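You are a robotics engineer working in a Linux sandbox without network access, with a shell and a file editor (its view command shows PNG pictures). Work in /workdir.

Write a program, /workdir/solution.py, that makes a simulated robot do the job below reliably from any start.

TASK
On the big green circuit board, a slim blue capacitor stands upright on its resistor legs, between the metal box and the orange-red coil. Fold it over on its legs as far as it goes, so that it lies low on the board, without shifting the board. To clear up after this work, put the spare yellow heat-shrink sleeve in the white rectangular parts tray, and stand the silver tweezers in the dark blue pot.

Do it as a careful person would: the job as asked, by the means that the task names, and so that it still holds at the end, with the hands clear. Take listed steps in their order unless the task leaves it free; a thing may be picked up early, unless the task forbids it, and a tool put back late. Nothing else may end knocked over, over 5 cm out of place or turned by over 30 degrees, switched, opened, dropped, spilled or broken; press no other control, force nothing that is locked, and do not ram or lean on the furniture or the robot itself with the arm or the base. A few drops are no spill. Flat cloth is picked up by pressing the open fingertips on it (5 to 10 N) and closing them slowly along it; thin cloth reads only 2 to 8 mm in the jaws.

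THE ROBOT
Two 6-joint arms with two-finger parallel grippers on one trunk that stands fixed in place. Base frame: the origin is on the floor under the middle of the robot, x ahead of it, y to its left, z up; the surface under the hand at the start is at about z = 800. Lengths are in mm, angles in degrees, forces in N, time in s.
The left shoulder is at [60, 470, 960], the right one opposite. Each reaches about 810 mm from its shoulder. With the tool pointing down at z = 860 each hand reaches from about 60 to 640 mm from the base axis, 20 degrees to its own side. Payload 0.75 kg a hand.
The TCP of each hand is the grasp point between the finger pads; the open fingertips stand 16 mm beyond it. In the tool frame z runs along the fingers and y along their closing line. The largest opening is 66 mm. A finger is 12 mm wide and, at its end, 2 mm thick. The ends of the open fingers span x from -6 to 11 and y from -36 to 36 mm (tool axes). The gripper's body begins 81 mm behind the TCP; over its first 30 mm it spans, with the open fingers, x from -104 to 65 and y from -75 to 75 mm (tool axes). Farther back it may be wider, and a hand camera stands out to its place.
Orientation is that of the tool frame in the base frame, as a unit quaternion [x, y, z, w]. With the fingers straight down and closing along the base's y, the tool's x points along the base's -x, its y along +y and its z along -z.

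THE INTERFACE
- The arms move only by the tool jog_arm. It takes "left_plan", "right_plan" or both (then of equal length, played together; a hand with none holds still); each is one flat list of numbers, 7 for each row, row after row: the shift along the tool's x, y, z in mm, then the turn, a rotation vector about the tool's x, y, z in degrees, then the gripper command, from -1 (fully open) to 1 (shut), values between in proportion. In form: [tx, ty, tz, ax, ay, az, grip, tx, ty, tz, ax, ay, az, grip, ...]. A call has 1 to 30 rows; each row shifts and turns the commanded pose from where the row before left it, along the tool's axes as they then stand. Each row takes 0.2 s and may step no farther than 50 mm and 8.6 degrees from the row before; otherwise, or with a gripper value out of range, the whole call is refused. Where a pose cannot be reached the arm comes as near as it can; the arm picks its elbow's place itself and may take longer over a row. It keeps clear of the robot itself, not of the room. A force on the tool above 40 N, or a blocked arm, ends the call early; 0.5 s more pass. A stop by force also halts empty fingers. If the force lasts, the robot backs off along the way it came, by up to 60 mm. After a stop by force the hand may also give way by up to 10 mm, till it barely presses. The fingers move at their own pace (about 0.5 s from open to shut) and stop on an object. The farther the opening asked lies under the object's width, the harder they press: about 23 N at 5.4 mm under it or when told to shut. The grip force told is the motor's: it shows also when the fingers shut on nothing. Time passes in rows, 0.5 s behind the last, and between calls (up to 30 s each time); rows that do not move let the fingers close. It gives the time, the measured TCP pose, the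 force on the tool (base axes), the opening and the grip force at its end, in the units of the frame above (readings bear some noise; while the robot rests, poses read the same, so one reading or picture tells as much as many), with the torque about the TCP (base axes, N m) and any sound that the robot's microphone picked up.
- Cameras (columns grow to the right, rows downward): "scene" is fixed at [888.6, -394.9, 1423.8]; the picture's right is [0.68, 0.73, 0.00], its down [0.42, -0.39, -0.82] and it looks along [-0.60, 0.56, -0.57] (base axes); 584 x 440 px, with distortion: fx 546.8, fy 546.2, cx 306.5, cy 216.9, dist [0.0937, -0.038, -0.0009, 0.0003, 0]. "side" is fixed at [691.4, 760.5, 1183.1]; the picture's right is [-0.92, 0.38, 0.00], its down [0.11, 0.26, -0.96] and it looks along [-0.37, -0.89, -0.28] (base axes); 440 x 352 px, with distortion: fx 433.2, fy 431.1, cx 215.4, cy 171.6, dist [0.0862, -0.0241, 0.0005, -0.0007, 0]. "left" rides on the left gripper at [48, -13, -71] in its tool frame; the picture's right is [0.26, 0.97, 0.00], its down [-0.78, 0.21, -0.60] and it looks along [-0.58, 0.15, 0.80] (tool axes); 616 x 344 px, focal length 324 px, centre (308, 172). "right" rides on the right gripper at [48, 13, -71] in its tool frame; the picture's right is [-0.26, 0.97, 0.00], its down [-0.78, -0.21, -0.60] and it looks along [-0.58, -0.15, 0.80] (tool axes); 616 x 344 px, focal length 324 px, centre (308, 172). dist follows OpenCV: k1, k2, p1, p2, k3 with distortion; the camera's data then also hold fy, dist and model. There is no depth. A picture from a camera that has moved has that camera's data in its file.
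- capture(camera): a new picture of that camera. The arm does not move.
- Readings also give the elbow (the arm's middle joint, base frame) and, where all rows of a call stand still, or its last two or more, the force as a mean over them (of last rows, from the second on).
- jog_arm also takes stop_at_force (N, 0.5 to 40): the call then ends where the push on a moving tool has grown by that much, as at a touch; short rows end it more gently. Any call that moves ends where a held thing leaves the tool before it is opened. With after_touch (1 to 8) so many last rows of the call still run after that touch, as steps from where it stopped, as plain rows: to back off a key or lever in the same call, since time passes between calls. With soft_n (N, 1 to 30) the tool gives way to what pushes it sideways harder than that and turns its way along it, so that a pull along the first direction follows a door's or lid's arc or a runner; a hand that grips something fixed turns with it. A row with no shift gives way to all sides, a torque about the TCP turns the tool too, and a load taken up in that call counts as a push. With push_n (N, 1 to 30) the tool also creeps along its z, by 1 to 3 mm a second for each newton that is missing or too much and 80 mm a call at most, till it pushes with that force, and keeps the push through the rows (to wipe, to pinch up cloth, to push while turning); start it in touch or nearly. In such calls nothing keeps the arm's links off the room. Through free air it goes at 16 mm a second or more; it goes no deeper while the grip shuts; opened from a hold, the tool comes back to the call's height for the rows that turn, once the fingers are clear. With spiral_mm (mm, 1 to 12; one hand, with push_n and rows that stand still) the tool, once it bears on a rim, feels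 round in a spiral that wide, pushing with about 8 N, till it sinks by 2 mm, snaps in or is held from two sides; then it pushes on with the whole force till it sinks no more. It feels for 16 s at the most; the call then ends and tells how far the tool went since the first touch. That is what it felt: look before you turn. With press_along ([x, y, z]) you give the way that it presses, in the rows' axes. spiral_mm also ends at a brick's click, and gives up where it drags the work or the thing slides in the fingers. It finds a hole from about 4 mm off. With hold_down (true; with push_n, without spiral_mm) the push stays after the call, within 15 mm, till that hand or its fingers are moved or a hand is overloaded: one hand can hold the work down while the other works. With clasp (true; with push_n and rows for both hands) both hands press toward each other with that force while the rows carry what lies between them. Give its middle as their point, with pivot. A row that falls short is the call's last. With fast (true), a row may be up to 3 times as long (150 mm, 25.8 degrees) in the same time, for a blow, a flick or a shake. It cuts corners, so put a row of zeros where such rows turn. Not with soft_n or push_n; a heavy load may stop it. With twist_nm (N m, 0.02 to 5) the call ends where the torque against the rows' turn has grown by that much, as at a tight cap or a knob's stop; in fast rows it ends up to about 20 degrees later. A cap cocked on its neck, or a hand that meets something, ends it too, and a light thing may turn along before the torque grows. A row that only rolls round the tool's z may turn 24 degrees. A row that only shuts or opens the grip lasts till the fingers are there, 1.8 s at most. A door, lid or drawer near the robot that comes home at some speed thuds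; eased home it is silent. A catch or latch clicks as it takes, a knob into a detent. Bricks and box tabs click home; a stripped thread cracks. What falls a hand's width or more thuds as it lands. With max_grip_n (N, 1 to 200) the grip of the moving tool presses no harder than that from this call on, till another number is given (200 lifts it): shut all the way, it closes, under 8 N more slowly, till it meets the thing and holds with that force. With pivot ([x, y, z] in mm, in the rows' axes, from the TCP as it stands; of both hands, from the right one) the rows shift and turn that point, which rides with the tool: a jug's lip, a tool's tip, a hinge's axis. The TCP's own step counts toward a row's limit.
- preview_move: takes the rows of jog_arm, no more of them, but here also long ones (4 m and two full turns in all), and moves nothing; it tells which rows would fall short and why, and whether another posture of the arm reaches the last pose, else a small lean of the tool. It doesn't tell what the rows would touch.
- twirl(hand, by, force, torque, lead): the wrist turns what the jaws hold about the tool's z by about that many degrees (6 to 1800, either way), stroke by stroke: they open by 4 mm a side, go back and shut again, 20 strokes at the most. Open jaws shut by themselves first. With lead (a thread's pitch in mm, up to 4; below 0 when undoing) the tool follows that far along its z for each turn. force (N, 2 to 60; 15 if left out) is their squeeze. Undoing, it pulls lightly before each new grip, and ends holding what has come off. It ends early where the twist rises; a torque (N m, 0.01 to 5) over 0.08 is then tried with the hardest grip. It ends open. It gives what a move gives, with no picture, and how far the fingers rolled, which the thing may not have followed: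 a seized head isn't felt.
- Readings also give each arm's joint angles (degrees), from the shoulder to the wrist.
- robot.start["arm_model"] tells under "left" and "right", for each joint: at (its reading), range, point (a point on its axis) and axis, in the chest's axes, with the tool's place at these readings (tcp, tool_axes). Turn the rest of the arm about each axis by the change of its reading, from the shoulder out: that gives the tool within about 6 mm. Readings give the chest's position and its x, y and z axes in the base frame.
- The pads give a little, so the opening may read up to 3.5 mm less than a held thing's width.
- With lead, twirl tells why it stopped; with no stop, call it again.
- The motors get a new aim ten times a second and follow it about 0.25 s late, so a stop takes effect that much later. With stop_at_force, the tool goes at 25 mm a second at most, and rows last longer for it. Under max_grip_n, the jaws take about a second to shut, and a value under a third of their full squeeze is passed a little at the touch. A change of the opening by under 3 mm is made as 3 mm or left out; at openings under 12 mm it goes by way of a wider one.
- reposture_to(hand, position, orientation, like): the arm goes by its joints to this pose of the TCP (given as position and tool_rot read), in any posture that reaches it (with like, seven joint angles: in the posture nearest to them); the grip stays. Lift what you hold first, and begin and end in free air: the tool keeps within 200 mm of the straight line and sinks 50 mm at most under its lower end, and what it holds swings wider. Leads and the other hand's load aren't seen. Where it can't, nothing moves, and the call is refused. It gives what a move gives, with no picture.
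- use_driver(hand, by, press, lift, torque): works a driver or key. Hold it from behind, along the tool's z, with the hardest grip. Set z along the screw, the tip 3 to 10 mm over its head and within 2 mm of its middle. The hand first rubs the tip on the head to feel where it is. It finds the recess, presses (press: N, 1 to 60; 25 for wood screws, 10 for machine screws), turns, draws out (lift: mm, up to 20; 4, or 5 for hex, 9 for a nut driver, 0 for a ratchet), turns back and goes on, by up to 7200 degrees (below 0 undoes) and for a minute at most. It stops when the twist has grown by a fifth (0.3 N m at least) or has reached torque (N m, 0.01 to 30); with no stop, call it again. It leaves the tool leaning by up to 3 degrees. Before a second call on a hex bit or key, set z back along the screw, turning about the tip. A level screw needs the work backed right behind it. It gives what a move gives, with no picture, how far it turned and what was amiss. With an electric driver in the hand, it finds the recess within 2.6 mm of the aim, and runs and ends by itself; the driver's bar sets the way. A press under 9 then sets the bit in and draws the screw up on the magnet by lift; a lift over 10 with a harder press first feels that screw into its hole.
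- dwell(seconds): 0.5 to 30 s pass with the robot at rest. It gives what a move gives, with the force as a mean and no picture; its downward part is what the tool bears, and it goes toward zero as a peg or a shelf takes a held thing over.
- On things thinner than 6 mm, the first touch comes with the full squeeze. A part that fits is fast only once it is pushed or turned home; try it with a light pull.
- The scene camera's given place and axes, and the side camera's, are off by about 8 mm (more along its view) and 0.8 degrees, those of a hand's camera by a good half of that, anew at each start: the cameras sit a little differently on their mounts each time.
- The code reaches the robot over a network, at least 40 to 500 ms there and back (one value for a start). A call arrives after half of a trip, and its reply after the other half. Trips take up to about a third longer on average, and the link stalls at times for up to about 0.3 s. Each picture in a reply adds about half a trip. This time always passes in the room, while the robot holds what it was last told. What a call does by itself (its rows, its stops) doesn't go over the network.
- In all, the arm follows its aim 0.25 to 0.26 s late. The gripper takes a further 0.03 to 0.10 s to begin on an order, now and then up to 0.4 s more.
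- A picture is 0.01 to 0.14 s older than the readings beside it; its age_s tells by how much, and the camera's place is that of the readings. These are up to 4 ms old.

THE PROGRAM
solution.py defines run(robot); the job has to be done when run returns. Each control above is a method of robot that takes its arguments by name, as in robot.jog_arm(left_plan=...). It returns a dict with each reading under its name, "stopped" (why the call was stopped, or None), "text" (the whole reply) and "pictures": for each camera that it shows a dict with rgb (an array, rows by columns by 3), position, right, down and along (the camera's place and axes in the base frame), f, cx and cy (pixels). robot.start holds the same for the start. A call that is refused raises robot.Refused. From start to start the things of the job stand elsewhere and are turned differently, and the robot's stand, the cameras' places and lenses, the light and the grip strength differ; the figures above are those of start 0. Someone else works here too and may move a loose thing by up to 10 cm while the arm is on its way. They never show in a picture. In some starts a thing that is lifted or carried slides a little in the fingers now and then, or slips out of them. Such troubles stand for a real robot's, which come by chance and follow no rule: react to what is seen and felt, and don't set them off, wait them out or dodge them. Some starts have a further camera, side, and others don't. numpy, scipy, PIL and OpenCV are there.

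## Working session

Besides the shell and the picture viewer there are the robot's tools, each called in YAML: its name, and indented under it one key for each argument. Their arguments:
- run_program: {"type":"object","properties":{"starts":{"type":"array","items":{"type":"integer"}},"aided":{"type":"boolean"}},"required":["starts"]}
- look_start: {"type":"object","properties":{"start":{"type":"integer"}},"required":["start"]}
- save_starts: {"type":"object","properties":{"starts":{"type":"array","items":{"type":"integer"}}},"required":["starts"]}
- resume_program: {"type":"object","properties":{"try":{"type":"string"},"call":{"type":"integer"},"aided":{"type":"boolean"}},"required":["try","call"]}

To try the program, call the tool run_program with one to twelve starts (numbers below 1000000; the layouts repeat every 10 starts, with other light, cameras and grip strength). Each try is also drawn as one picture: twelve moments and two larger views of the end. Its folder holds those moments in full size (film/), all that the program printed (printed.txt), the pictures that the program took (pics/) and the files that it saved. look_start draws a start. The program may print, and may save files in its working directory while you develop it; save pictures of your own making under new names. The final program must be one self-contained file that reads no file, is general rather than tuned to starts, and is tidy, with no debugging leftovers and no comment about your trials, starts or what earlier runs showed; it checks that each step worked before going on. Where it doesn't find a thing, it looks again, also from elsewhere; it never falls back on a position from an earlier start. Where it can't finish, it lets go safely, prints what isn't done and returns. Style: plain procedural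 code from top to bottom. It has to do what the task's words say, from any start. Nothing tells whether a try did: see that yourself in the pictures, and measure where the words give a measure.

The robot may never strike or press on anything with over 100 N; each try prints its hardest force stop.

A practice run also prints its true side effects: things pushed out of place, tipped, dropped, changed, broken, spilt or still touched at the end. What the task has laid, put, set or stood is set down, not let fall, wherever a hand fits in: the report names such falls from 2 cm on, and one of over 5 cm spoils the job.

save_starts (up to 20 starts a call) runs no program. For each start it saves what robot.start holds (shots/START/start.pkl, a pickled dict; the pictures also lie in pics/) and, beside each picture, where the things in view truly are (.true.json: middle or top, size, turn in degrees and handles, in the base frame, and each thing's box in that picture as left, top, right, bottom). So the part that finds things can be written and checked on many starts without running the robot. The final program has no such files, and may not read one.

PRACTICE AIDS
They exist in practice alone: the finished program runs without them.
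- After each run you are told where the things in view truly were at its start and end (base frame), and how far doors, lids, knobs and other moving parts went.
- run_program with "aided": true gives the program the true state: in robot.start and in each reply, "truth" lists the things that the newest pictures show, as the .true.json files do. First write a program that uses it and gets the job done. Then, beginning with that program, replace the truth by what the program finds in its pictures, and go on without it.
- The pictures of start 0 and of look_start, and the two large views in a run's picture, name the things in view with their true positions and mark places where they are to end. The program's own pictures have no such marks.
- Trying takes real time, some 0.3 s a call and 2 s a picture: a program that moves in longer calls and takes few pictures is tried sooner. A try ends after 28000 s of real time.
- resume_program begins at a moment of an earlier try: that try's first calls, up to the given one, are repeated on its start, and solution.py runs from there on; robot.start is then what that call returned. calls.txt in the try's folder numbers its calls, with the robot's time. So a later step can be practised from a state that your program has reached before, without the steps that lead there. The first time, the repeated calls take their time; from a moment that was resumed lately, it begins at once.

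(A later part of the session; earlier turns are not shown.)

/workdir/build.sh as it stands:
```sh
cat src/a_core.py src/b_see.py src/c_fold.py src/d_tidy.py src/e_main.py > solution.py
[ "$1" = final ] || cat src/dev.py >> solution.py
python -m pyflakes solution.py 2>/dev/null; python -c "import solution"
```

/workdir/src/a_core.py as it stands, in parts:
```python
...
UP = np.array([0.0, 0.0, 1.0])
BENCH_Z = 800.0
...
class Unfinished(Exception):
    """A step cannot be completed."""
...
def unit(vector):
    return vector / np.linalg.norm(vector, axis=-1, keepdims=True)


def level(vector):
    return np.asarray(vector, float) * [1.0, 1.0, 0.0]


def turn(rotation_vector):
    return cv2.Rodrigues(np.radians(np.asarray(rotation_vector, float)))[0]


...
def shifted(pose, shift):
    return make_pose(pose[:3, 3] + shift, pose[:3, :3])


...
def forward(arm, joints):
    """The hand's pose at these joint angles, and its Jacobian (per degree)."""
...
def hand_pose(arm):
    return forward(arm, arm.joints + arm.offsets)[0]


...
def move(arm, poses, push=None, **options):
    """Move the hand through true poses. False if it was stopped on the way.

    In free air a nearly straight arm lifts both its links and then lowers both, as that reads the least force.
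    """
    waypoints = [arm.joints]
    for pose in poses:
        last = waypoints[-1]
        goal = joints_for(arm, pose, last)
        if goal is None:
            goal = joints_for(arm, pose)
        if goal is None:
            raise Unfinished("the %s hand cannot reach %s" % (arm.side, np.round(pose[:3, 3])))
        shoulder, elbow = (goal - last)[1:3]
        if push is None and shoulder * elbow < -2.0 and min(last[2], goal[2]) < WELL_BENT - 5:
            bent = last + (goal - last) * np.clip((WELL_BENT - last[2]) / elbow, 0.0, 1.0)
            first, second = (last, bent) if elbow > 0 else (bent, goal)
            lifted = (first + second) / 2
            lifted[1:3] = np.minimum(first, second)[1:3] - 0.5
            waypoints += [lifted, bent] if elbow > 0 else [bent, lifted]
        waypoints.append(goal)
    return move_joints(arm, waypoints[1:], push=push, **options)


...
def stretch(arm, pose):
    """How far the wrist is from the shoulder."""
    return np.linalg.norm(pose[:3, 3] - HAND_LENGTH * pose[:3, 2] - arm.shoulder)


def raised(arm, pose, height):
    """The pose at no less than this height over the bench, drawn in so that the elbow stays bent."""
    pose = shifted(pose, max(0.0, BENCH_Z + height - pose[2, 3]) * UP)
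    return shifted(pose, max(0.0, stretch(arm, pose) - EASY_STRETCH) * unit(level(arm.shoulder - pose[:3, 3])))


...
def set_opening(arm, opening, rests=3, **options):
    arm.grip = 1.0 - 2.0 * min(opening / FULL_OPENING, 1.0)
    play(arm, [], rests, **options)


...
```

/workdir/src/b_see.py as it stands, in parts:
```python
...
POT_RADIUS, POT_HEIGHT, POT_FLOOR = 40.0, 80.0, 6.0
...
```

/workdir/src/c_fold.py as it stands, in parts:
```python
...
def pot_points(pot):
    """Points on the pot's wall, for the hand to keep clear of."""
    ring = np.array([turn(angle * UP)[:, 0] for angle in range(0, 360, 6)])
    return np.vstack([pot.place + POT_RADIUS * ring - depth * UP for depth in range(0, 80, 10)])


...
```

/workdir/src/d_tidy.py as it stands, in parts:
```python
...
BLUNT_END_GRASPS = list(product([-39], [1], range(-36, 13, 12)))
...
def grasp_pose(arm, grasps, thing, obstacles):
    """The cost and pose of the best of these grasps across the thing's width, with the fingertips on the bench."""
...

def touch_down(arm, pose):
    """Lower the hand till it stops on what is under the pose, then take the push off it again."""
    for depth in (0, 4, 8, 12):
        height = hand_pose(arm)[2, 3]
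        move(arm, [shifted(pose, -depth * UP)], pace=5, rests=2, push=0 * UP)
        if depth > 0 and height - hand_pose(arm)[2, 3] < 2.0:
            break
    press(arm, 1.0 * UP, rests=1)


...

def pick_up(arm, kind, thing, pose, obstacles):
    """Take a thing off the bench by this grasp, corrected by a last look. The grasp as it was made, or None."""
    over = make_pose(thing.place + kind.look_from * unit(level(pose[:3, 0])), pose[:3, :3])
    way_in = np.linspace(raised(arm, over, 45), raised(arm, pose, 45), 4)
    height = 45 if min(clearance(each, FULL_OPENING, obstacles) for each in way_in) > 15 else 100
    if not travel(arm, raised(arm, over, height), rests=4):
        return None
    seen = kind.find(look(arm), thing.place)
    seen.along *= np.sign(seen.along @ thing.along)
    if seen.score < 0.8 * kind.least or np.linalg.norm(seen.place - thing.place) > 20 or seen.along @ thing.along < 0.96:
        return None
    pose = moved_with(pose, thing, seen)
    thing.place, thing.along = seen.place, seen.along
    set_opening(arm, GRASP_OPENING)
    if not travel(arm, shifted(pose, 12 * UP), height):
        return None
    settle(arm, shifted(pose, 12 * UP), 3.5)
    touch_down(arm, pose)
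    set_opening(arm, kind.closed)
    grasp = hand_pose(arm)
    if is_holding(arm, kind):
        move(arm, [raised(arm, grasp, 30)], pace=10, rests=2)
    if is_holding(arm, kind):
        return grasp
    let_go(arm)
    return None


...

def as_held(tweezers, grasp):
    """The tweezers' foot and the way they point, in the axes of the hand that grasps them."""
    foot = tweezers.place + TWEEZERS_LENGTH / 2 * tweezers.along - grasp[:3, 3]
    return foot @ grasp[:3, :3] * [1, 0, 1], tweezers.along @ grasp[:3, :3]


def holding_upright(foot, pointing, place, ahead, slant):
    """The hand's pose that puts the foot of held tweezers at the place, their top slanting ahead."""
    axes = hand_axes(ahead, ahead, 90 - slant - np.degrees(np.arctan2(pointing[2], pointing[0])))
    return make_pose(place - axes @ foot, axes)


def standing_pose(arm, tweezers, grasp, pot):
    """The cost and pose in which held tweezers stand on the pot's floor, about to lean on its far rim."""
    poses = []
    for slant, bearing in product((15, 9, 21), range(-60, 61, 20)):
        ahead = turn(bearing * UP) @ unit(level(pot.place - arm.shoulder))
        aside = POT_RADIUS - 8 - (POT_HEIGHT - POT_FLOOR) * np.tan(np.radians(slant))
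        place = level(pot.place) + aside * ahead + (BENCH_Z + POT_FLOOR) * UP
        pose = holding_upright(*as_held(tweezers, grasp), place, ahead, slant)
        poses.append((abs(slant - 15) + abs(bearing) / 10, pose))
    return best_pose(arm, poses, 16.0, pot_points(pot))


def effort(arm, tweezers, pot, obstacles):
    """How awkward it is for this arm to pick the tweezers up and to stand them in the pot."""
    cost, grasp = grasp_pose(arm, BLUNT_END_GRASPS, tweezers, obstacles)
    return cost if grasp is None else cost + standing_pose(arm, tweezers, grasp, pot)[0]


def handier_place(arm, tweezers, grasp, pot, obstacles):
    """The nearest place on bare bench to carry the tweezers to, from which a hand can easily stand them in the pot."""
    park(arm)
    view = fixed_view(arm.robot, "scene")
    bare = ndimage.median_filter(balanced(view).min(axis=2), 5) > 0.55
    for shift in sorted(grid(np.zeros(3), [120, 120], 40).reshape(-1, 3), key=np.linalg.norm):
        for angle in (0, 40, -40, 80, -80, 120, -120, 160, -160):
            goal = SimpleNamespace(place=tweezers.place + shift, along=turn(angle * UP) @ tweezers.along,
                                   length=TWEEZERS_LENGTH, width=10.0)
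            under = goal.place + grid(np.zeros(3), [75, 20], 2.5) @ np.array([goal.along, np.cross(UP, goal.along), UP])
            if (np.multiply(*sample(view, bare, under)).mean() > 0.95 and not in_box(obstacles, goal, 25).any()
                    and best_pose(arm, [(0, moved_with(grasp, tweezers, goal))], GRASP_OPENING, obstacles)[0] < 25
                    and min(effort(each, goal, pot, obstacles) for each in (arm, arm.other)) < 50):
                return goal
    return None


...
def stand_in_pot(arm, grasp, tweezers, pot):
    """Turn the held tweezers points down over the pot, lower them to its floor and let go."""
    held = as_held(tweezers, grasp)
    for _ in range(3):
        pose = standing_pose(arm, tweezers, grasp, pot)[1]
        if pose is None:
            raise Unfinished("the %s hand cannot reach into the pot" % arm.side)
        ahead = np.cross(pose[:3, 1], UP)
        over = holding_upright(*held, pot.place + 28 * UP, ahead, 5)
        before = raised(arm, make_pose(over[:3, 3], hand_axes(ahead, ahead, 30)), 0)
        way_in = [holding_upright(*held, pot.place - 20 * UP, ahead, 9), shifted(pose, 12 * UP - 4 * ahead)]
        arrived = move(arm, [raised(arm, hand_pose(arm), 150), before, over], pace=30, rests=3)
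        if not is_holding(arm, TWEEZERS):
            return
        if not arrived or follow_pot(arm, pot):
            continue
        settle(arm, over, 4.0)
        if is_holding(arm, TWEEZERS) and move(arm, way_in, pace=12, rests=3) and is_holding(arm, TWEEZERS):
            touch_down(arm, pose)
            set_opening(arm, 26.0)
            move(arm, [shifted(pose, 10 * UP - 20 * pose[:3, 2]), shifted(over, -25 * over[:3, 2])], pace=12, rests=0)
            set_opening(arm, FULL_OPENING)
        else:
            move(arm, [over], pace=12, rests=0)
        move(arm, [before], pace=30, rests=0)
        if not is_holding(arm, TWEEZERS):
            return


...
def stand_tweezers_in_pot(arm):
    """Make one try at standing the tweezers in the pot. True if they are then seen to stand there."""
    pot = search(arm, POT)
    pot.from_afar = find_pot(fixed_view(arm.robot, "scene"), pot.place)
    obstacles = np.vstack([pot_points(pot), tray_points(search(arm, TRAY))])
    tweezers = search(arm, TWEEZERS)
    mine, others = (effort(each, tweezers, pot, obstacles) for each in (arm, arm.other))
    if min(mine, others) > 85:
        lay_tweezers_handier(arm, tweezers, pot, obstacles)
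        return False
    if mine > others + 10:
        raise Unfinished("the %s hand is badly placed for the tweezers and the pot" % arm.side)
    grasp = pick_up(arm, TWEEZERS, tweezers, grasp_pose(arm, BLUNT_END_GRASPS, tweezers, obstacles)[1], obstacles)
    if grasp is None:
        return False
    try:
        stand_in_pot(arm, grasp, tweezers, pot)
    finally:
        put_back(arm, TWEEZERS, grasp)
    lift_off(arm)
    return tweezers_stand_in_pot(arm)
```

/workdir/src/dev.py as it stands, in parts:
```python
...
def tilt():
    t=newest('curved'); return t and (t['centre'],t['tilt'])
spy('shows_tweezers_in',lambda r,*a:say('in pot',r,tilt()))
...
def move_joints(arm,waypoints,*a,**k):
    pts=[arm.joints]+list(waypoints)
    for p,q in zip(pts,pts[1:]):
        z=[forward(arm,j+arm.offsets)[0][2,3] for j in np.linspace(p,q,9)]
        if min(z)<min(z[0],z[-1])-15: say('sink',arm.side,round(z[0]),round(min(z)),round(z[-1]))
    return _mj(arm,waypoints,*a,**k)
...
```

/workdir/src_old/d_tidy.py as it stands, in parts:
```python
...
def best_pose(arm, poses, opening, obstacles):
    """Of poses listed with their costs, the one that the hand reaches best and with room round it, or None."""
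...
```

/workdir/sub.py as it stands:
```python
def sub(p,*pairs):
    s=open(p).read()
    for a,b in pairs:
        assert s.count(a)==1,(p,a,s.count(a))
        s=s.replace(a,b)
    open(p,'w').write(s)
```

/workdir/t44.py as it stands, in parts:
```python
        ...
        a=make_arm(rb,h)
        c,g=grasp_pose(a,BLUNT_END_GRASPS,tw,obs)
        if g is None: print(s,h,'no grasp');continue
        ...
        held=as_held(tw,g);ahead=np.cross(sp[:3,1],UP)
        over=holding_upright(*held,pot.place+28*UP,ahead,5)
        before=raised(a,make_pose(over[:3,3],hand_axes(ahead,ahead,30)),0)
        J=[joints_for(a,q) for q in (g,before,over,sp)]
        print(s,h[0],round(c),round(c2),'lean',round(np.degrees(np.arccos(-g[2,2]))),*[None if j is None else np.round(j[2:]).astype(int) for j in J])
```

```bash
cd /workdir && cat > solution.py <<'E'
import numpy as np
from scipy.spatial.transform import Rotation
def state(robot):
    T=robot.capture(camera='scene')['truth']
    return [(t['centre'],t['tilt'],t.get('yaw')) for t in T if 'curved' in t['name']][0]
def show(robot,tag,r):
    t=state(robot)
    print(tag,round(r['time'],1),r[H+'_position'],r[H+'_opening'],r[H+'_grasp_force'],t,r['stopped'] or '')
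    return t[0][2]
def run(robot):
    global H
    r=robot.start
    H='right' if r['right_opening']<20 else 'left'
    z=show(robot,'start',r)
    r=robot.jog_arm(**{H+'_plan':[0,0,0,0,-4,0,1]*3+[0,0,0,0,0,0,1]*2})
    z=show(robot,'turned',r)
    if state(robot)[1]<65:
        r=robot.jog_arm(**{H+'_plan':[0,0,0,0,4,0,1]*6+[0,0,0,0,0,0,1]*2})
        z=show(robot,'turned',r)
    R=Rotation.from_quat(r[H+'_tool_rot']).as_matrix()
    d=R.T@np.array([0,0,-1.])
    while z>868.5:
        r=robot.jog_arm(**{H+'_plan':[*map(float,2*d),0,0,0,1]+[0,0,0,0,0,0,1]})
        z=state(robot)[0][2]
    show(robot,'low',r)
    for op in (26,26):
        r=robot.jog_arm(**{H+'_plan':[0,0,0,0,0,0,1-op/33]})
        show(robot,op,r)
E
```

```text
(no output)
```

resume_program:
  try: "023_start8"
  call: 125
  aided: true

```text
start 8: the program ran to its end; ended at 323 s after 9 calls; force stops 0; side effects: none; picture: runs/026_start8/film.png
truly, at the start (base frame, mm): upright blue capacitor middle [663.0, 161.0, 824.0], turned to -0.0 degrees (shut 0.0, open 68.0); wide heat-shrink sleeve middle [410.0, 270.0, 803.0], turned -90.0 degrees; white parts tray top [380.0, 150.0, 803.0], turned -90.0 degrees; curved tweezers middle [316.0, 3.0, 801.0], turned -100.0 degrees; tool pot middle [438.0, -191.0, 840.0], turned -26.0 degrees; cement resistor middle [362.0, 150.0, 806.0], turned -96.0 degrees; cement resistor middle [386.0, 150.0, 806.0], turned -82.0 degrees; white parts tray middle [380.0, 150.0, 807.0], turned -90.0 degrees; one-amp ceramic fuse middle [416.0, 166.0, 806.0], turned -90.0 degrees; two-amp ceramic fuse middle [410.0, 136.0, 806.0], turned -70.0 degrees; tweezers leaf middle [316.0, 3.0, 805.0], turned to 5.0 degrees (shut 5.0,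 open 0.0); video chip middle [609.0, 172.0, 811.0], turned -90.0 degrees; flux brush middle [559.0, 395.0, 807.0], turned -28.0 degrees; thin heat-shrink sleeve middle [516.0, -32.0, 803.0], turned -125.0 degrees; fine heat-shrink sleeve middle [510.0, -2.0, 803.0], turned -15.0 degrees; wide heat-shrink sleeve middle [534.0, -72.0, 805.0], turned -80.0 degrees
truly, at the end (base frame, mm): upright blue capacitor middle [680.0, 160.0, 813.0], turned to 67.9 degrees (shut 0.0, open 68.0); wide heat-shrink sleeve middle [346.0, 165.0, 806.0], turned 167.0 degrees; white parts tray top [378.0, 150.0, 803.0], turned -90.0 degrees; curved tweezers middle [443.0, -185.0, 848.0], turned 19.0 degrees; tool pot middle [439.0, -190.0, 840.0], turned -26.0 degrees; tweezers leaf middle [444.0, -189.0, 849.0], turned to 5.0 degrees (shut 5.0, open 0.0); test cartridge middle [546.0, -241.0, 809.0], turned -90.0 degrees; wide heat-shrink sleeve middle [534.0, -73.0, 805.0], turned -80.0 degrees; solid-core audio wire middle [580.0, -123.0, 803.0], turned -90.0 degrees; video upgrade board middle [618.0, -201.0, 804.0], turned -90.0 degrees; thin heat-shrink sleeve middle [538.0, -3.0, 803.0], turned -70.0 degrees; board power switch middle [612.0, -45.0, 816.0], slid to 0.0 (shut 0.0, open 6.0); barrel plug middle [669.0, -100.0, 807.0], turned -90.0 degrees; reset button middle [649.0, -45.0, 814.0], slid to -0.0 (shut 0.0, open 2.0); processor chip middle [599.0, 7.0, 811.0], turned -90.0 degrees; iron cord middle [599.0, -400.0, 806.0]
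truly, parts that move: upright blue capacitor turns from 0 (shut) to 68 (open) degrees: -0 at the start, -0 to 67.9 on the way, 67.9 at the end; tweezers leaf turns from 5 (shut) to 0 (open) degrees: 5 at the start, 5 to 5 on the way, 5 at the end; board power switch slides from 0 (shut) to 6 (open) mm: 0 at the start, 0 to 0 on the way, 0 at the end; reset button slides from 0 (shut) to 2 (open) mm: -0 at the start, -0 to -0 on the way, -0 at the end
start 316.0 [456.4, -169.5, 918.7] 7.1 33.0 ([456.0, -173.0, 877.0], 70, 36.0) 
turned 318.3 [459.5, -166.1, 920.6] 6.3 33.2 ([460.0, -169.0, 863.0], 75, 34.0) 
low 318.3 [459.5, -166.1, 920.6] 6.3 33.2 ([443.0, -185.0, 848.0], 87, 19.0) 
26 320.9 [459.3, -166.6, 920.4] 26.0 0.1 ([443.0, -185.0, 848.0], 87, 19.0) 
26 322.3 [459.1, -166.8, 920.0] 26.0 0.1 ([443.0, -185.0, 848.0], 87, 19.0)
```

```bash
cd /workdir && python - <<'E'
from sub import sub
sub('src/a_core.py',
("""        shoulder, elbow = (goal - last)[1:3]
""","""        heights = [forward(arm, joints)[0][2, 3] for joints in np.linspace(last, goal, 7)]
        if min(heights) < min(heights[0], heights[-1]) - 45:
            raise Unfinished("the %s hand would swing too low on its way" % arm.side)
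        shoulder, elbow = (goal - last)[1:3]
"""))
s=open('src/d_tidy.py').read()
a=s.index('def standing_pose'); b=s.index('def handier_place')
s=s[:a]+'''def standing_pose(arm, tweezers, grasp, pot):
    """The cost and pose in which held tweezers all but stand on the pot's floor, about to lean on its far rim."""
    held, poses = as_held(tweezers, grasp), []
    for slant, bearing in product((12, 18, 24), range(-80, 81, 20)):
        ahead = turn(bearing * UP) @ unit(level(pot.place - arm.shoulder))
        aside = POT_RADIUS - 10 - (POT_HEIGHT - POT_FLOOR) * np.tan(np.radians(slant))
        pose = holding_upright(*held, level(pot.place) + aside * ahead + (BENCH_Z + POT_FLOOR + 2) * UP, ahead, slant)
        cramped = max(0.0, 215 - stretch(arm, over_pot(held, pot, ahead)))
        if cramped < 40:
            poses.append((slant - 12 + abs(bearing) / 10 + cramped / 2, pose))
    return best_pose(arm, poses, 16.0, pot_points(pot))


def blunt_end_grasp(arm, tweezers, pot, obstacles):
    """The cost and pose of the grasp with which this arm best takes the tweezers and stands them in the pot."""
    grasps = [grasp_pose(arm, [grasp], tweezers, obstacles) for grasp in BLUNT_END_GRASPS]
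    rated = [(cost + standing_pose(arm, tweezers, pose, pot)[0], pose) for cost, pose in grasps if cost < HARD]
    return min(rated, key=lambda pair: pair[0], default=(np.inf, None))


'''+s[b:]
open('src/d_tidy.py','w').write(s)
sub('src/d_tidy.py',
("""def standing_pose""","""def over_pot(held, pot, ahead):
    return holding_upright(*held, pot.place + 28 * UP, ahead, 8)


def standing_pose"""),
("""def as_held(""","""EASY, HARD = 55.0, 85.0                 # costs of taking the tweezers and standing them in the pot


def as_held("""),
("""                    and min(effort(each, goal, pot, obstacles) for each in (arm, arm.other)) < 50):""",
"""                    and any(blunt_end_grasp(each, goal, pot, obstacles)[0] < EASY for each in (arm, arm.other))):"""),
("""        over = holding_upright(*held, pot.place + 28 * UP, ahead, 5)
""","""        over = over_pot(held, pot, ahead)
"""),
("""shifted(pose, 12 * UP - 4 * ahead)]
        arrived = move(arm, [raised(arm, hand_pose(arm), 150), before, over], pace=30, rests=3)
""","""shifted(pose, 12 * UP - 5 * ahead)]
        arrived = (move(arm, [raised(arm, hand_pose(arm), 150), before], pace=30, rests=0)
                   and any(move(arm, [over], pace=30, rests=3) for _ in range(3)))
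"""),
("""            touch_down(arm, pose)
            set_opening(arm, 26.0)
""","""            move(arm, [pose], pace=4, rests=2)
            set_opening(arm, 26.0)
"""),
("""    mine, others = (effort(each, tweezers, pot, obstacles) for each in (arm, arm.other))
    if min(mine, others) > 85:
""","""    (cost, pose), (others_cost, _) = (blunt_end_grasp(each, tweezers, pot, obstacles) for each in (arm, arm.other))
    if min(cost, others_cost) > HARD:
"""),
("    if mine > others + 10:","    if cost > others_cost + 10:"),
("grasp_pose(arm, BLUNT_END_GRASPS, tweezers, obstacles)[1], obstacles)","pose, obstacles)"),
("""        move(arm, [shifted(pose, -depth * UP)], pace=5, rests=2, push=0 * UP)
        if depth > 0 and height - hand_pose(arm)[2, 3] < 2.0:
""","""        stopped = not move(arm, [shifted(pose, -depth * UP)], pace=5, rests=2, push=0 * UP)
        if stopped or (depth > 0 and height - hand_pose(arm)[2, 3] < 2.0):
"""),
)
sub('src/dev.py',("min(z[0],z[-1])-15","min(z[0],z[-1])-28"),("t and (t['centre'],t['tilt'])","t and t['centre']"))
sub('t44.py',("c,g=grasp_pose(a,BLUNT_END_GRASPS,tw,obs)","t0=time.time();c,g=blunt_end_grasp(a,tw,pot,obs);t0=time.time()-t0"),("holding_upright(*held,pot.place+28*UP,ahead,5)","over_pot(held,pot,ahead)"),("for q in (g,before,over,sp)]","for q in (g,before,over,sp,shifted(over,-25*over[:3,2]))]"),("for j in J])","for j in J],'%.1f'%t0,round(np.degrees(np.arccos(-sp[2,2]))))"))
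E
sh build.sh; python t44.py
```

```text
0 l 9 6 lean 0 [  78    0   63 -128] [45  0 67  0] [ 80   0 -18   0] [ 74   0 -20   0] [ 88   0 -21   0] 0.8 78
0 r 9 6 lean 0 [  51    0   76 -110] [81  0 53  0] [123   0 -35   0] [118   0 -34   0] [128   0 -36   0] 0.5 72
1 l 9 6 lean 0 [  74    0   64 -101] [47  0 66  0] [ 96   0 -25   0] [ 91   0 -29   0] [102   0 -27   0] 0.6 78
1 r 9 6 lean 0 [  64    0   69 -132] [90  0 50  0] [130   0 -37   0] [125   0 -38   0] [135   0 -38   0] 0.5 72
2 left no grasp
2 r 23 14 lean 0 [42  0 80 31] [109   0  47   0] [147   0 -41   0] [143   0 -47   0] [151   0 -40   0] 0.3 72
3 l 8 6 lean 0 [ 71   0  66 -65] [71  0 56  0] [116   0 -33   0] [110   0 -30   0] [121   0 -34   0] 0.5 72
3 r 10 6 lean 0 [  75    0   64 -164] [47  0 66  0] [ 98   0 -26   0] [ 91   0 -21   0] [105   0 -28   0] 0.7 72
4 l 10 6 lean 0 [  95    0   55 -154] [67  0 58  0] [113   0 -32   0] [107   0 -29   0] [119   0 -33   0] 0.4 72
4 right no grasp
5 l 9 6 lean 0 [  65    0   69 -128] [47  0 66  0] [ 94   0 -24   0] [ 89   0 -28   0] [100   0 -26   0] 0.6 78
5 r 11 8 lean 0 [  66    0   68 -110] [103   0  47   0] [141   0 -40   0] [137   0 -44   0] [146   0 -40   0] 0.5 72
6 l 38 21 lean 0 [ 35   0  84 -42] [43  0 68  0] [57  0 -7  0] [48  0 -7  0] [ 68   0 -12   0] 0.4 78
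6 r 16 12 lean 0 [ 78   0  62 160] [107   0  47   0] [145   0 -41   0] [141   0 -46   0] [149   0 -40   0] 0.4 72Traceback (most recent call last):
  File "/workdir/t44.py", line 15, in <module>
    if sp is None: print(s,h,round(c),'no stand');continue
                             ~~~~~^^^
OverflowError: cannot convert float infinity to integer
```

run_program:
  starts: [17,12,16,18,10,11]
  aided: true

```text
start 17: the program ran to its end; ended at 382 s after 157 calls; force stops 0; side effects: none; picture: runs/027_start17/film.png
truly, at the start (base frame, mm): upright blue capacitor middle [663.0, 111.0, 824.0], turned to -0.0 degrees (shut 0.0, open 68.0); wide heat-shrink sleeve middle [410.0, 220.0, 803.0], turned -90.0 degrees; white parts tray top [380.0, 100.0, 803.0], turned -90.0 degrees; curved tweezers middle [299.0, 35.0, 801.0], turned 91.0 degrees; tool pot middle [348.0, -247.0, 840.0], turned 53.0 degrees; tweezers leaf middle [299.0, 35.0, 805.0], turned to 5.0 degrees (shut 5.0, open 0.0); cement resistor middle [362.0, 100.0, 806.0], turned -96.0 degrees; cement resistor middle [386.0, 100.0, 806.0], turned -82.0 degrees; white parts tray middle [380.0, 100.0, 807.0], turned -90.0 degrees; one-amp ceramic fuse middle [416.0, 116.0, 806.0], turned -90.0 degrees; two-amp ceramic fuse middle [410.0, 86.0, 806.0], turned -70.0 degrees; wide heat-shrink sleeve middle [534.0, -122.0, 805.0], turned -80.0 degrees; thin heat-shrink sleeve middle [538.0, -52.0, 803.0], turned -70.0 degrees; solid-core audio wire middle [580.0, -172.0, 803.0], turned -90.0 degrees; processor chip middle [599.0, -42.0, 811.0], turned -90.0 degrees; video chip middle [609.0, 122.0, 811.0], turned -90.0 degrees
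truly, at the end (base frame, mm): upright blue capacitor middle [679.0, 110.0, 813.0], turned to 68.0 degrees (shut 0.0, open 68.0); wide heat-shrink sleeve middle [343.0, 113.0, 806.0], turned 161.0 degrees; white parts tray top [378.0, 101.0, 803.0], turned -90.0 degrees; curved tweezers middle [355.0, -246.0, 848.0], turned -31.0 degrees; tool pot middle [348.0, -247.0, 840.0], turned 53.0 degrees; tweezers leaf middle [353.0, -250.0, 849.0], turned to 5.0 degrees (shut 5.0, open 0.0); iron cord middle [599.0, -450.0, 806.0]; test cartridge middle [545.0, -291.0, 809.0], turned -90.0 degrees; flux brush middle [559.0, 345.0, 807.0], turned -28.0 degrees; block battery middle [593.0, -616.0, 808.0], turned 105.0 degrees; wand cable middle [648.0, 539.0, 807.0]; red test lead middle [546.0, -738.0, 806.0]; solvent dish middle [650.0, 385.0, 815.0], turned -90.0 degrees; block battery middle [668.0, -585.0, 808.0], turned 80.0 degrees; soldering iron middle [722.0, -470.0, 840.0], turned -90.0 degrees; video upgrade board middle [617.0, -251.0, 804.0], turned -90.0 degrees
truly, parts that move: upright blue capacitor turns from 0 (shut) to 68 (open) degrees: -0 at the start, -0 to 68 on the way, 68 at the end; tweezers leaf turns from 5 (shut) to 0 (open) degrees: 5 at the start, 5 to 5 on the way, 5 at the end; phase trimmer wheel turns from -130 (shut) to 130 (open) degrees: -0 at the start, -0 to -0 on the way, -0 at the end; hue trimmer wheel turns from -130 (shut) to 130 (open) degrees: -0 at the start, -0 to -0 on the way, -0 at the end; channel switch slides from 0 (shut) to 5 (open) mm: 0 at the start, 0 to 0 on the way, 0 at the end; board power switch slides from 0 (shut) to 6 (open) mm: 0 at the start, 0 to 0 on the way, 0 at the end; reset button slides from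 0 (shut) to 2 (open) mm: -0 at the start, -0 to -0 on the way, -0 at the end
40 rest True [ 0.7 -0.1  2.4]
48 behind True [ 1.1 -1.2  4.3]
50 end [-7.9 -3.8 -6.6]
62 angle 68.5 (68.0, [662.0, 106.0])
Done: fold the capacitor over
81 picked True 6.2 ('z 799.1', array([-0.3,  3.3]), 0)
Done: put the sleeve in the tray
103 unfinished the left hand is badly placed for the tweezers and the pot
113 handier namespace(place=array([256.,  41., 802.]), along=array([ 0., -1.,  0.]), length=121.0, width=10.0)
123 picked True 7.2 ('z 800.0', array([  1.2, -18.5]), 0)
146 picked True 7.0 ('z 800.1', array([-4.4, 40.4]), 0)
149 pot seen 0.95 0.93
157 in pot True [355.0, -246.0, 848.0]
Done: stand the tweezers in the pot

start 12: the program ran to its end; ended at 354 s after 136 calls; force stops 0; side effects: none; picture: runs/027_start12/film.png
truly, at the start (base frame, mm): upright blue capacitor middle [663.0, 111.0, 824.0], turned to -0.0 degrees (shut 0.0, open 68.0); wide heat-shrink sleeve middle [410.0, 220.0, 803.0], turned -90.0 degrees; white parts tray top [380.0, 100.0, 803.0], turned -90.0 degrees; curved tweezers middle [403.0, -45.0, 801.0], turned 18.0 degrees; tool pot middle [406.0, -245.0, 840.0], turned -177.0 degrees; tweezers leaf middle [404.0, -45.0, 805.0], turned to 5.0 degrees (shut 5.0, open 0.0); cement resistor middle [362.0, 100.0, 806.0], turned -96.0 degrees; cement resistor middle [386.0, 100.0, 806.0], turned -82.0 degrees; white parts tray middle [380.0, 100.0, 807.0], turned -90.0 degrees; one-amp ceramic fuse middle [416.0, 116.0, 806.0], turned -90.0 degrees; two-amp ceramic fuse middle [410.0, 86.0, 806.0], turned -70.0 degrees; wide heat-shrink sleeve middle [534.0, -122.0, 805.0], turned -80.0 degrees; thin heat-shrink sleeve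 middle [538.0, -52.0, 803.0], turned -70.0 degrees; processor chip middle [599.0, -42.0, 811.0], turned -90.0 degrees; solid-core audio wire middle [580.0, -172.0, 803.0], turned -90.0 degrees; board power switch middle [612.0, -94.0, 816.0], slid to 0.0 (shut 0.0, open 6.0)
truly, at the end (base frame, mm): upright blue capacitor middle [680.0, 111.0, 813.0], turned to 68.0 degrees (shut 0.0, open 68.0); wide heat-shrink sleeve middle [345.0, 88.0, 806.0], turned -175.0 degrees; white parts tray top [381.0, 99.0, 803.0], turned -90.0 degrees; curved tweezers middle [431.0, -231.0, 862.0], turned 28.0 degrees; tool pot middle [406.0, -245.0, 840.0], turned -177.0 degrees; tweezers leaf middle [428.0, -233.0, 863.0], turned to 5.0 degrees (shut 5.0, open 0.0); iron cord middle [599.0, -450.0, 806.0]; test cartridge middle [546.0, -290.0, 809.0], turned -90.0 degrees; flux brush middle [559.0, 345.0, 807.0], turned -28.0 degrees; block battery middle [593.0, -616.0, 808.0], turned 105.0 degrees; red test lead middle [546.0, -738.0, 806.0]; wand cable middle [648.0, 539.0, 807.0]; solvent dish middle [650.0, 385.0, 815.0], turned -90.0 degrees; soldering iron middle [722.0, -470.0, 840.0], turned -90.0 degrees; block battery middle [668.0, -585.0, 808.0], turned 80.0 degrees; video upgrade board middle [618.0, -250.0, 804.0], turned -90.0 degrees
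truly, parts that move: upright blue capacitor turns from 0 (shut) to 68 (open) degrees: -0 at the start, -0 to 68 on the way, 68 at the end; tweezers leaf turns from 5 (shut) to 0 (open) degrees: 5 at the start, 4.7 to 5 on the way, 5 at the end; board power switch slides from 0 (shut) to 6 (open) mm: 0 at the start, 0 to 0.1 on the way, 0.1 at the end; phase trimmer wheel turns from -130 (shut) to 130 (open) degrees: -0 at the start, -0 to -0 on the way, -0 at the end; hue trimmer wheel turns from -130 (shut) to 130 (open) degrees: -0 at the start, -0 to -0 on the way, -0 at the end; channel switch slides from 0 (shut) to 5 (open) mm: 0 at the start, 0 to 0 on the way, 0 at the end; reset button slides from 0 (shut) to 2 (open) mm: -0 at the start, -0 to -0 on the way, -0 at the end
40 rest True [0.4 0.7 3.3]
48 behind True [0.4 0.1 1.1]
50 end [-6.  -3.4 -4.3]
62 angle 68.5 (68.0, [663.0, 107.0])
Done: fold the capacitor over
81 picked True 6.2 ('z 800.2', array([-0.6, -0.1]), 0)
Done: put the sleeve in the tray
103 unfinished the left hand is badly placed for the tweezers and the pot
121 picked True 7.5 ('z 800.3', array([41.8, 14.9]), 1)
124 pot seen 0.93 0.93
134 in pot False [431.0, -231.0, 862.0]
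136 in pot True [431.0, -231.0, 862.0]
Done: stand the tweezers in the pot

start 16: the program ran to its end; ended at 359 s after 131 calls; force stops 0; side effects: none; picture: runs/027_start16/film.png
truly, at the start (base frame, mm): upright blue capacitor middle [663.0, 161.0, 824.0], turned to -0.0 degrees (shut 0.0, open 68.0); wide heat-shrink sleeve middle [410.0, 270.0, 803.0], turned -90.0 degrees; white parts tray top [380.0, 150.0, 803.0], turned -90.0 degrees; curved tweezers middle [347.0, -11.0, 801.0], turned -104.0 degrees; tool pot middle [388.0, -204.0, 840.0], turned 53.0 degrees; tweezers leaf middle [347.0, -11.0, 805.0], turned to 5.0 degrees (shut 5.0, open 0.0); cement resistor middle [362.0, 150.0, 806.0], turned -96.0 degrees; cement resistor middle [386.0, 150.0, 806.0], turned -82.0 degrees; white parts tray middle [380.0, 150.0, 807.0], turned -90.0 degrees; two-amp ceramic fuse middle [410.0, 136.0, 806.0], turned -70.0 degrees; one-amp ceramic fuse middle [416.0, 166.0, 806.0], turned -90.0 degrees; wide heat-shrink sleeve middle [534.0, -72.0, 805.0], turned -80.0 degrees; thin heat-shrink sleeve middle [538.0, -2.0, 803.0], turned -70.0 degrees; solid-core audio wire middle [580.0, -122.0, 803.0], turned -90.0 degrees; processor chip middle [600.0, 8.0, 811.0], turned -90.0 degrees; board power switch middle [612.0, -44.0, 816.0], slid to 0.0 (shut 0.0, open 6.0)
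truly, at the end (base frame, mm): upright blue capacitor middle [680.0, 161.0, 813.0], turned to 68.0 degrees (shut 0.0, open 68.0); wide heat-shrink sleeve middle [346.0, 167.0, 806.0], turned 162.0 degrees; white parts tray top [378.0, 150.0, 803.0], turned -90.0 degrees; curved tweezers middle [394.0, -203.0, 849.0], turned -11.0 degrees; tool pot middle [388.0, -204.0, 840.0], turned 54.0 degrees; tweezers leaf middle [393.0, -207.0, 848.0], turned to 5.0 degrees (shut 5.0, open 0.0); flux brush middle [559.0, 395.0, 807.0], turned -28.0 degrees; iron cord middle [599.0, -400.0, 806.0]; block battery middle [593.0, -566.0, 808.0], turned 105.0 degrees; test cartridge middle [546.0, -240.0, 809.0], turned -90.0 degrees; red test lead middle [546.0, -688.0, 806.0]; one-amp ceramic fuse middle [415.0, 165.0, 806.0], turned -90.0 degrees; cement resistor middle [361.0, 149.0, 806.0], turned -96.0 degrees; solvent dish middle [650.0, 435.0, 815.0], turned -90.0 degrees; cement resistor middle [385.0, 149.0, 806.0], turned -82.0 degrees; white parts tray middle [378.0, 150.0, 807.0], turned -90.0 degrees
truly, parts that move: upright blue capacitor turns from 0 (shut) to 68 (open) degrees: -0 at the start, -0 to 68 on the way, 68 at the end; tweezers leaf turns from 5 (shut) to 0 (open) degrees: 5 at the start, 5 to 5 on the way, 5 at the end; board power switch slides from 0 (shut) to 6 (open) mm: 0 at the start, 0 to 0.1 on the way, 0.1 at the end; phase trimmer wheel turns from -130 (shut) to 130 (open) degrees: -0 at the start, -0 to -0 on the way, -0 at the end; hue trimmer wheel turns from -130 (shut) to 130 (open) degrees: -0 at the start, -0 to -0 on the way, -0 at the end; channel switch slides from 0 (shut) to 5 (open) mm: 0 at the start, 0 to 0.1 on the way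, 0.1 at the end; reset button slides from 0 (shut) to 2 (open) mm: -0 at the start, -0 to -0 on the way, -0 at the end
40 rest True [0.3 0.9 3. ]
47 behind True [1.6 0.2 0.2]
49 end [-7.2 -3.5 -5.5]
60 angle 67.5 (68.0, [663.0, 157.0])
Done: fold the capacitor over
79 picked True 6.2 ('z 799.2', array([ 1.3, -0.5]), 0)
Done: put the sleeve in the tray
101 unfinished the left hand is badly placed for the tweezers and the pot
119 picked True 7.4 ('z 800.0', array([-16.5, -35.7]), 0)
122 pot seen 0.96 0.96
131 in pot True [394.0, -203.0, 849.0]
Done: stand the tweezers in the pot

start 18: the program ran to its end; ended at 329 s after 130 calls; force stops 0; side effects: none; picture: runs/027_start18/film.png
truly, at the start (base frame, mm): upright blue capacitor middle [663.0, 161.0, 824.0], turned to -0.0 degrees (shut 0.0, open 68.0); wide heat-shrink sleeve middle [410.0, 270.0, 803.0], turned -90.0 degrees; white parts tray top [380.0, 150.0, 803.0], turned -90.0 degrees; curved tweezers middle [316.0, 3.0, 801.0], turned -100.0 degrees; tool pot middle [438.0, -191.0, 840.0], turned -26.0 degrees; tweezers leaf middle [316.0, 4.0, 805.0], turned to 5.0 degrees (shut 5.0, open 0.0); cement resistor middle [362.0, 150.0, 806.0], turned -96.0 degrees; cement resistor middle [386.0, 150.0, 806.0], turned -82.0 degrees; white parts tray middle [380.0, 150.0, 807.0], turned -90.0 degrees; one-amp ceramic fuse middle [416.0, 166.0, 806.0], turned -90.0 degrees; two-amp ceramic fuse middle [410.0, 136.0, 806.0], turned -70.0 degrees; wide heat-shrink sleeve middle [534.0, -72.0, 805.0], turned -80.0 degrees; thin heat-shrink sleeve middle [538.0, -2.0, 803.0], turned -70.0 degrees; solid-core audio wire middle [581.0, -122.0, 803.0], turned -90.0 degrees; test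 cartridge middle [546.0, -240.0, 809.0], turned -90.0 degrees; board power switch middle [612.0, -44.0, 816.0], slid to 0.0 (shut 0.0, open 6.0)
truly, at the end (base frame, mm): upright blue capacitor middle [680.0, 160.0, 813.0], turned to 68.0 degrees (shut 0.0, open 68.0); wide heat-shrink sleeve middle [346.0, 136.0, 806.0], turned -170.0 degrees; white parts tray top [379.0, 150.0, 803.0], turned -90.0 degrees; curved tweezers middle [463.0, -177.0, 862.0], turned 33.0 degrees; tool pot middle [438.0, -191.0, 840.0], turned -26.0 degrees; flux brush middle [559.0, 395.0, 807.0], turned -28.0 degrees; tweezers leaf middle [460.0, -180.0, 863.0], turned to 5.0 degrees (shut 5.0, open 0.0); block battery middle [593.0, -565.0, 808.0], turned 105.0 degrees; iron cord middle [599.0, -400.0, 806.0]; red test lead middle [547.0, -688.0, 806.0]; one-amp ceramic fuse middle [416.0, 166.0, 806.0], turned -90.0 degrees; cement resistor middle [362.0, 150.0, 806.0], turned -96.0 degrees; cement resistor middle [386.0, 150.0, 806.0], turned -82.0 degrees; white parts tray middle [379.0, 150.0, 807.0], turned -90.0 degrees; test cartridge middle [546.0, -240.0, 809.0], turned -90.0 degrees; solvent dish middle [650.0, 435.0, 815.0], turned -90.0 degrees
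truly, parts that move: upright blue capacitor turns from 0 (shut) to 68 (open) degrees: -0 at the start, -0 to 68 on the way, 68 at the end; tweezers leaf turns from 5 (shut) to 0 (open) degrees: 5 at the start, 5 to 5 on the way, 5 at the end; board power switch slides from 0 (shut) to 6 (open) mm: 0 at the start, 0 to 0.1 on the way, 0 at the end; phase trimmer wheel turns from -130 (shut) to 130 (open) degrees: -0 at the start, -0 to -0 on the way, -0 at the end; hue trimmer wheel turns from -130 (shut) to 130 (open) degrees: -0 at the start, -0 to -0 on the way, -0 at the end; channel switch slides from 0 (shut) to 5 (open) mm: 0 at the start, 0 to 0 on the way, 0 at the end; reset button slides from 0 (shut) to 2 (open) mm: -0 at the start, -0 to -0 on the way, -0 at the end
40 rest True [1.5 1.  3.6]
47 behind True [ 1.9 -0.8  6.1]
49 end [-5.4 -3.1 -3.9]
60 angle 68.5 (68.0, [663.0, 156.0])
Done: fold the capacitor over
79 picked True 6.5 ('z 800.0', array([-0.8,  0.4]), 0)
Done: put the sleeve in the tray
100 unfinished the left hand is badly placed for the tweezers and the pot
119 picked True 7.7 ('z 799.2', array([ -7.9, -37.3]), 0)
122 pot seen 0.96 0.95
130 in pot True [463.0, -177.0, 862.0]
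Done: stand the tweezers in the pot

start 10: the program ran to its end; ended at 300 s after 125 calls; force stops 1, the hardest at 40 N; side effects: none; picture: runs/027_start10/film.png
truly, at the start (base frame, mm): upright blue capacitor middle [663.0, 161.0, 824.0], turned to -0.0 degrees (shut 0.0, open 68.0); wide heat-shrink sleeve middle [410.0, 270.0, 803.0], turned -90.0 degrees; white parts tray top [380.0, 150.0, 803.0], turned -90.0 degrees; curved tweezers middle [357.0, 31.0, 801.0], turned 173.0 degrees; tool pot middle [443.0, -106.0, 840.0], turned 17.0 degrees; tweezers leaf middle [357.0, 31.0, 805.0], turned to 5.0 degrees (shut 5.0, open 0.0); cement resistor middle [362.0, 150.0, 806.0], turned -96.0 degrees; cement resistor middle [386.0, 150.0, 806.0], turned -82.0 degrees; one-amp ceramic fuse middle [416.0, 166.0, 806.0], turned -90.0 degrees; white parts tray middle [380.0, 150.0, 807.0], turned -90.0 degrees; two-amp ceramic fuse middle [410.0, 136.0, 806.0], turned -70.0 degrees; thin heat-shrink sleeve middle [516.0, -32.0, 803.0], turned -125.0 degrees; fine heat-shrink sleeve middle [510.0, -2.0, 803.0], turned -15.0 degrees; wide heat-shrink sleeve middle [534.0, -72.0, 805.0], turned -80.0 degrees; thin heat-shrink sleeve middle [538.0, -2.0, 803.0], turned -70.0 degrees; solid-core audio wire middle [581.0, -122.0, 803.0], turned -90.0 degrees
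truly, at the end (base frame, mm): upright blue capacitor middle [680.0, 161.0, 813.0], turned to 68.0 degrees (shut 0.0, open 68.0); wide heat-shrink sleeve middle [350.0, 163.0, 806.0], turned 167.0 degrees; white parts tray top [382.0, 149.0, 803.0], turned -90.0 degrees; curved tweezers middle [460.0, -132.0, 863.0], turned -67.0 degrees; tool pot middle [443.0, -106.0, 840.0], turned 17.0 degrees; flux brush middle [559.0, 395.0, 807.0], turned -28.0 degrees; iron cord middle [599.0, -400.0, 806.0]; block battery middle [593.0, -565.0, 808.0], turned 105.0 degrees; one-amp ceramic fuse middle [418.0, 165.0, 806.0], turned -90.0 degrees; cement resistor middle [364.0, 149.0, 806.0], turned -96.0 degrees; cement resistor middle [388.0, 149.0, 806.0], turned -82.0 degrees; white parts tray middle [382.0, 149.0, 807.0], turned -90.0 degrees; solvent dish middle [650.0, 435.0, 815.0], turned -90.0 degrees; red test lead middle [547.0, -688.0, 806.0]; test cartridge middle [546.0, -240.0, 809.0], turned -90.0 degrees; tweezers leaf middle [458.0, -129.0, 864.0], turned to 5.0 degrees (shut 5.0, open 0.0)
truly, parts that move: upright blue capacitor turns from 0 (shut) to 68 (open) degrees: -0 at the start, -0 to 68 on the way, 68 at the end; tweezers leaf turns from 5 (shut) to 0 (open) degrees: 5 at the start, 3.8 to 5 on the way, 5 at the end; phase trimmer wheel turns from -130 (shut) to 130 (open) degrees: -0 at the start, -0 to -0 on the way, -0 at the end; hue trimmer wheel turns from -130 (shut) to 130 (open) degrees: -0 at the start, -0 to -0 on the way, -0 at the end; channel switch slides from 0 (shut) to 5 (open) mm: 0 at the start, 0 to 0 on the way, 0 at the end; board power switch slides from 0 (shut) to 6 (open) mm: 0 at the start, 0 to 0.1 on the way, 0.1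 at the end; reset button slides from 0 (shut) to 2 (open) mm: -0 at the start, -0 to -0 on the way, -0 at the end
40 rest True [0.2 0.5 3.1]
47 behind True [-0.3 -0.5 -1. ]
48 STOP right stopped in row 8 (right hand): the force on the tool passed its limit 
50 end [-4.9 -2.8 -3. ]
61 angle 68.0 (68.0, [663.0, 157.0])
Done: fold the capacitor over
80 picked True 6.2 ('z 801.2', array([ 0.7, -0.9]), 0)
Done: put the sleeve in the tray
113 picked True 7.7 ('z 800.5', array([-37. ,   4.4]), 0)
116 pot seen 0.95 0.94
125 in pot True [460.0, -132.0, 863.0]
Done: stand the tweezers in the pot

start 11: the program ran to its end; ended at 311 s after 124 calls; force stops 0; side effects: none; picture: runs/027_start11/film.png
truly, at the start (base frame, mm): upright blue capacitor middle [663.0, 161.0, 824.0], turned to -0.0 degrees (shut 0.0, open 68.0); wide heat-shrink sleeve middle [410.0, 270.0, 803.0], turned -90.0 degrees; white parts tray top [380.0, 150.0, 803.0], turned -90.0 degrees; curved tweezers middle [336.0, 26.0, 801.0], turned -164.0 degrees; tool pot middle [374.0, -86.0, 840.0], turned -68.0 degrees; tweezers leaf middle [335.0, 26.0, 805.0], turned to 5.0 degrees (shut 5.0, open 0.0); cement resistor middle [362.0, 150.0, 806.0], turned -96.0 degrees; cement resistor middle [386.0, 150.0, 806.0], turned -82.0 degrees; white parts tray middle [380.0, 150.0, 807.0], turned -90.0 degrees; two-amp ceramic fuse middle [410.0, 136.0, 806.0], turned -70.0 degrees; one-amp ceramic fuse middle [416.0, 166.0, 806.0], turned -90.0 degrees; wide heat-shrink sleeve middle [534.0, -72.0, 805.0], turned -80.0 degrees; thin heat-shrink sleeve middle [538.0, -2.0, 803.0], turned -70.0 degrees; solid-core audio wire middle [581.0, -122.0, 803.0], turned -90.0 degrees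; processor chip middle [600.0, 8.0, 811.0], turned -90.0 degrees; test cartridge middle [546.0, -240.0, 809.0], turned -90.0 degrees
truly, at the end (base frame, mm): upright blue capacitor middle [679.0, 160.0, 813.0], turned to 68.0 degrees (shut 0.0, open 68.0); wide heat-shrink sleeve middle [342.0, 163.0, 806.0], turned 166.0 degrees; white parts tray top [378.0, 150.0, 803.0], turned -90.0 degrees; curved tweezers middle [378.0, -91.0, 848.0], turned -76.0 degrees; tool pot middle [374.0, -86.0, 840.0], turned -68.0 degrees; flux brush middle [559.0, 395.0, 807.0], turned -28.0 degrees; iron cord middle [599.0, -400.0, 806.0]; block battery middle [593.0, -565.0, 808.0], turned 105.0 degrees; one-amp ceramic fuse middle [414.0, 166.0, 806.0], turned -92.0 degrees; cement resistor middle [361.0, 149.0, 806.0], turned -97.0 degrees; cement resistor middle [384.0, 150.0, 806.0], turned -82.0 degrees; white parts tray middle [378.0, 150.0, 807.0], turned -90.0 degrees; red test lead middle [547.0, -688.0, 806.0]; solvent dish middle [650.0, 435.0, 815.0], turned -90.0 degrees; test cartridge middle [546.0, -240.0, 809.0], turned -90.0 degrees; two-amp ceramic fuse middle [408.0, 136.0, 806.0], turned -70.0 degrees
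truly, parts that move: upright blue capacitor turns from 0 (shut) to 68 (open) degrees: -0 at the start, -0 to 68 on the way, 68 at the end; tweezers leaf turns from 5 (shut) to 0 (open) degrees: 5 at the start, 5 to 5 on the way, 5 at the end; phase trimmer wheel turns from -130 (shut) to 130 (open) degrees: -0 at the start, -0 to -0 on the way, -0 at the end; hue trimmer wheel turns from -130 (shut) to 130 (open) degrees: -0 at the start, -0 to -0 on the way, -0 at the end; board power switch slides from 0 (shut) to 6 (open) mm: 0 at the start, 0 to 0 on the way, 0 at the end; channel switch slides from 0 (shut) to 5 (open) mm: 0 at the start, 0 to 0 on the way, 0 at the end; reset button slides from 0 (shut) to 2 (open) mm: -0 at the start, -0 to -0 on the way, -0 at the end
40 rest True [1.  0.1 3.6]
47 behind True [ 3.  -0.8  2.6]
49 end [-5.8 -2.4 -6.1]
60 angle 67.0 (68.0, [662.0, 156.0])
Done: fold the capacitor over
79 picked True 6.2 ('z 798.5', array([ 0.2, -0.4]), 0)
Done: put the sleeve in the tray
110 picked True 7.6 ('z 799.8', array([-37.6,  -9.5]), 0)
113 pot seen 0.93 0.92
122 in pot False [378.0, -91.0, 848.0]
124 in pot True [378.0, -91.0, 848.0]
Done: stand the tweezers in the pot
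```

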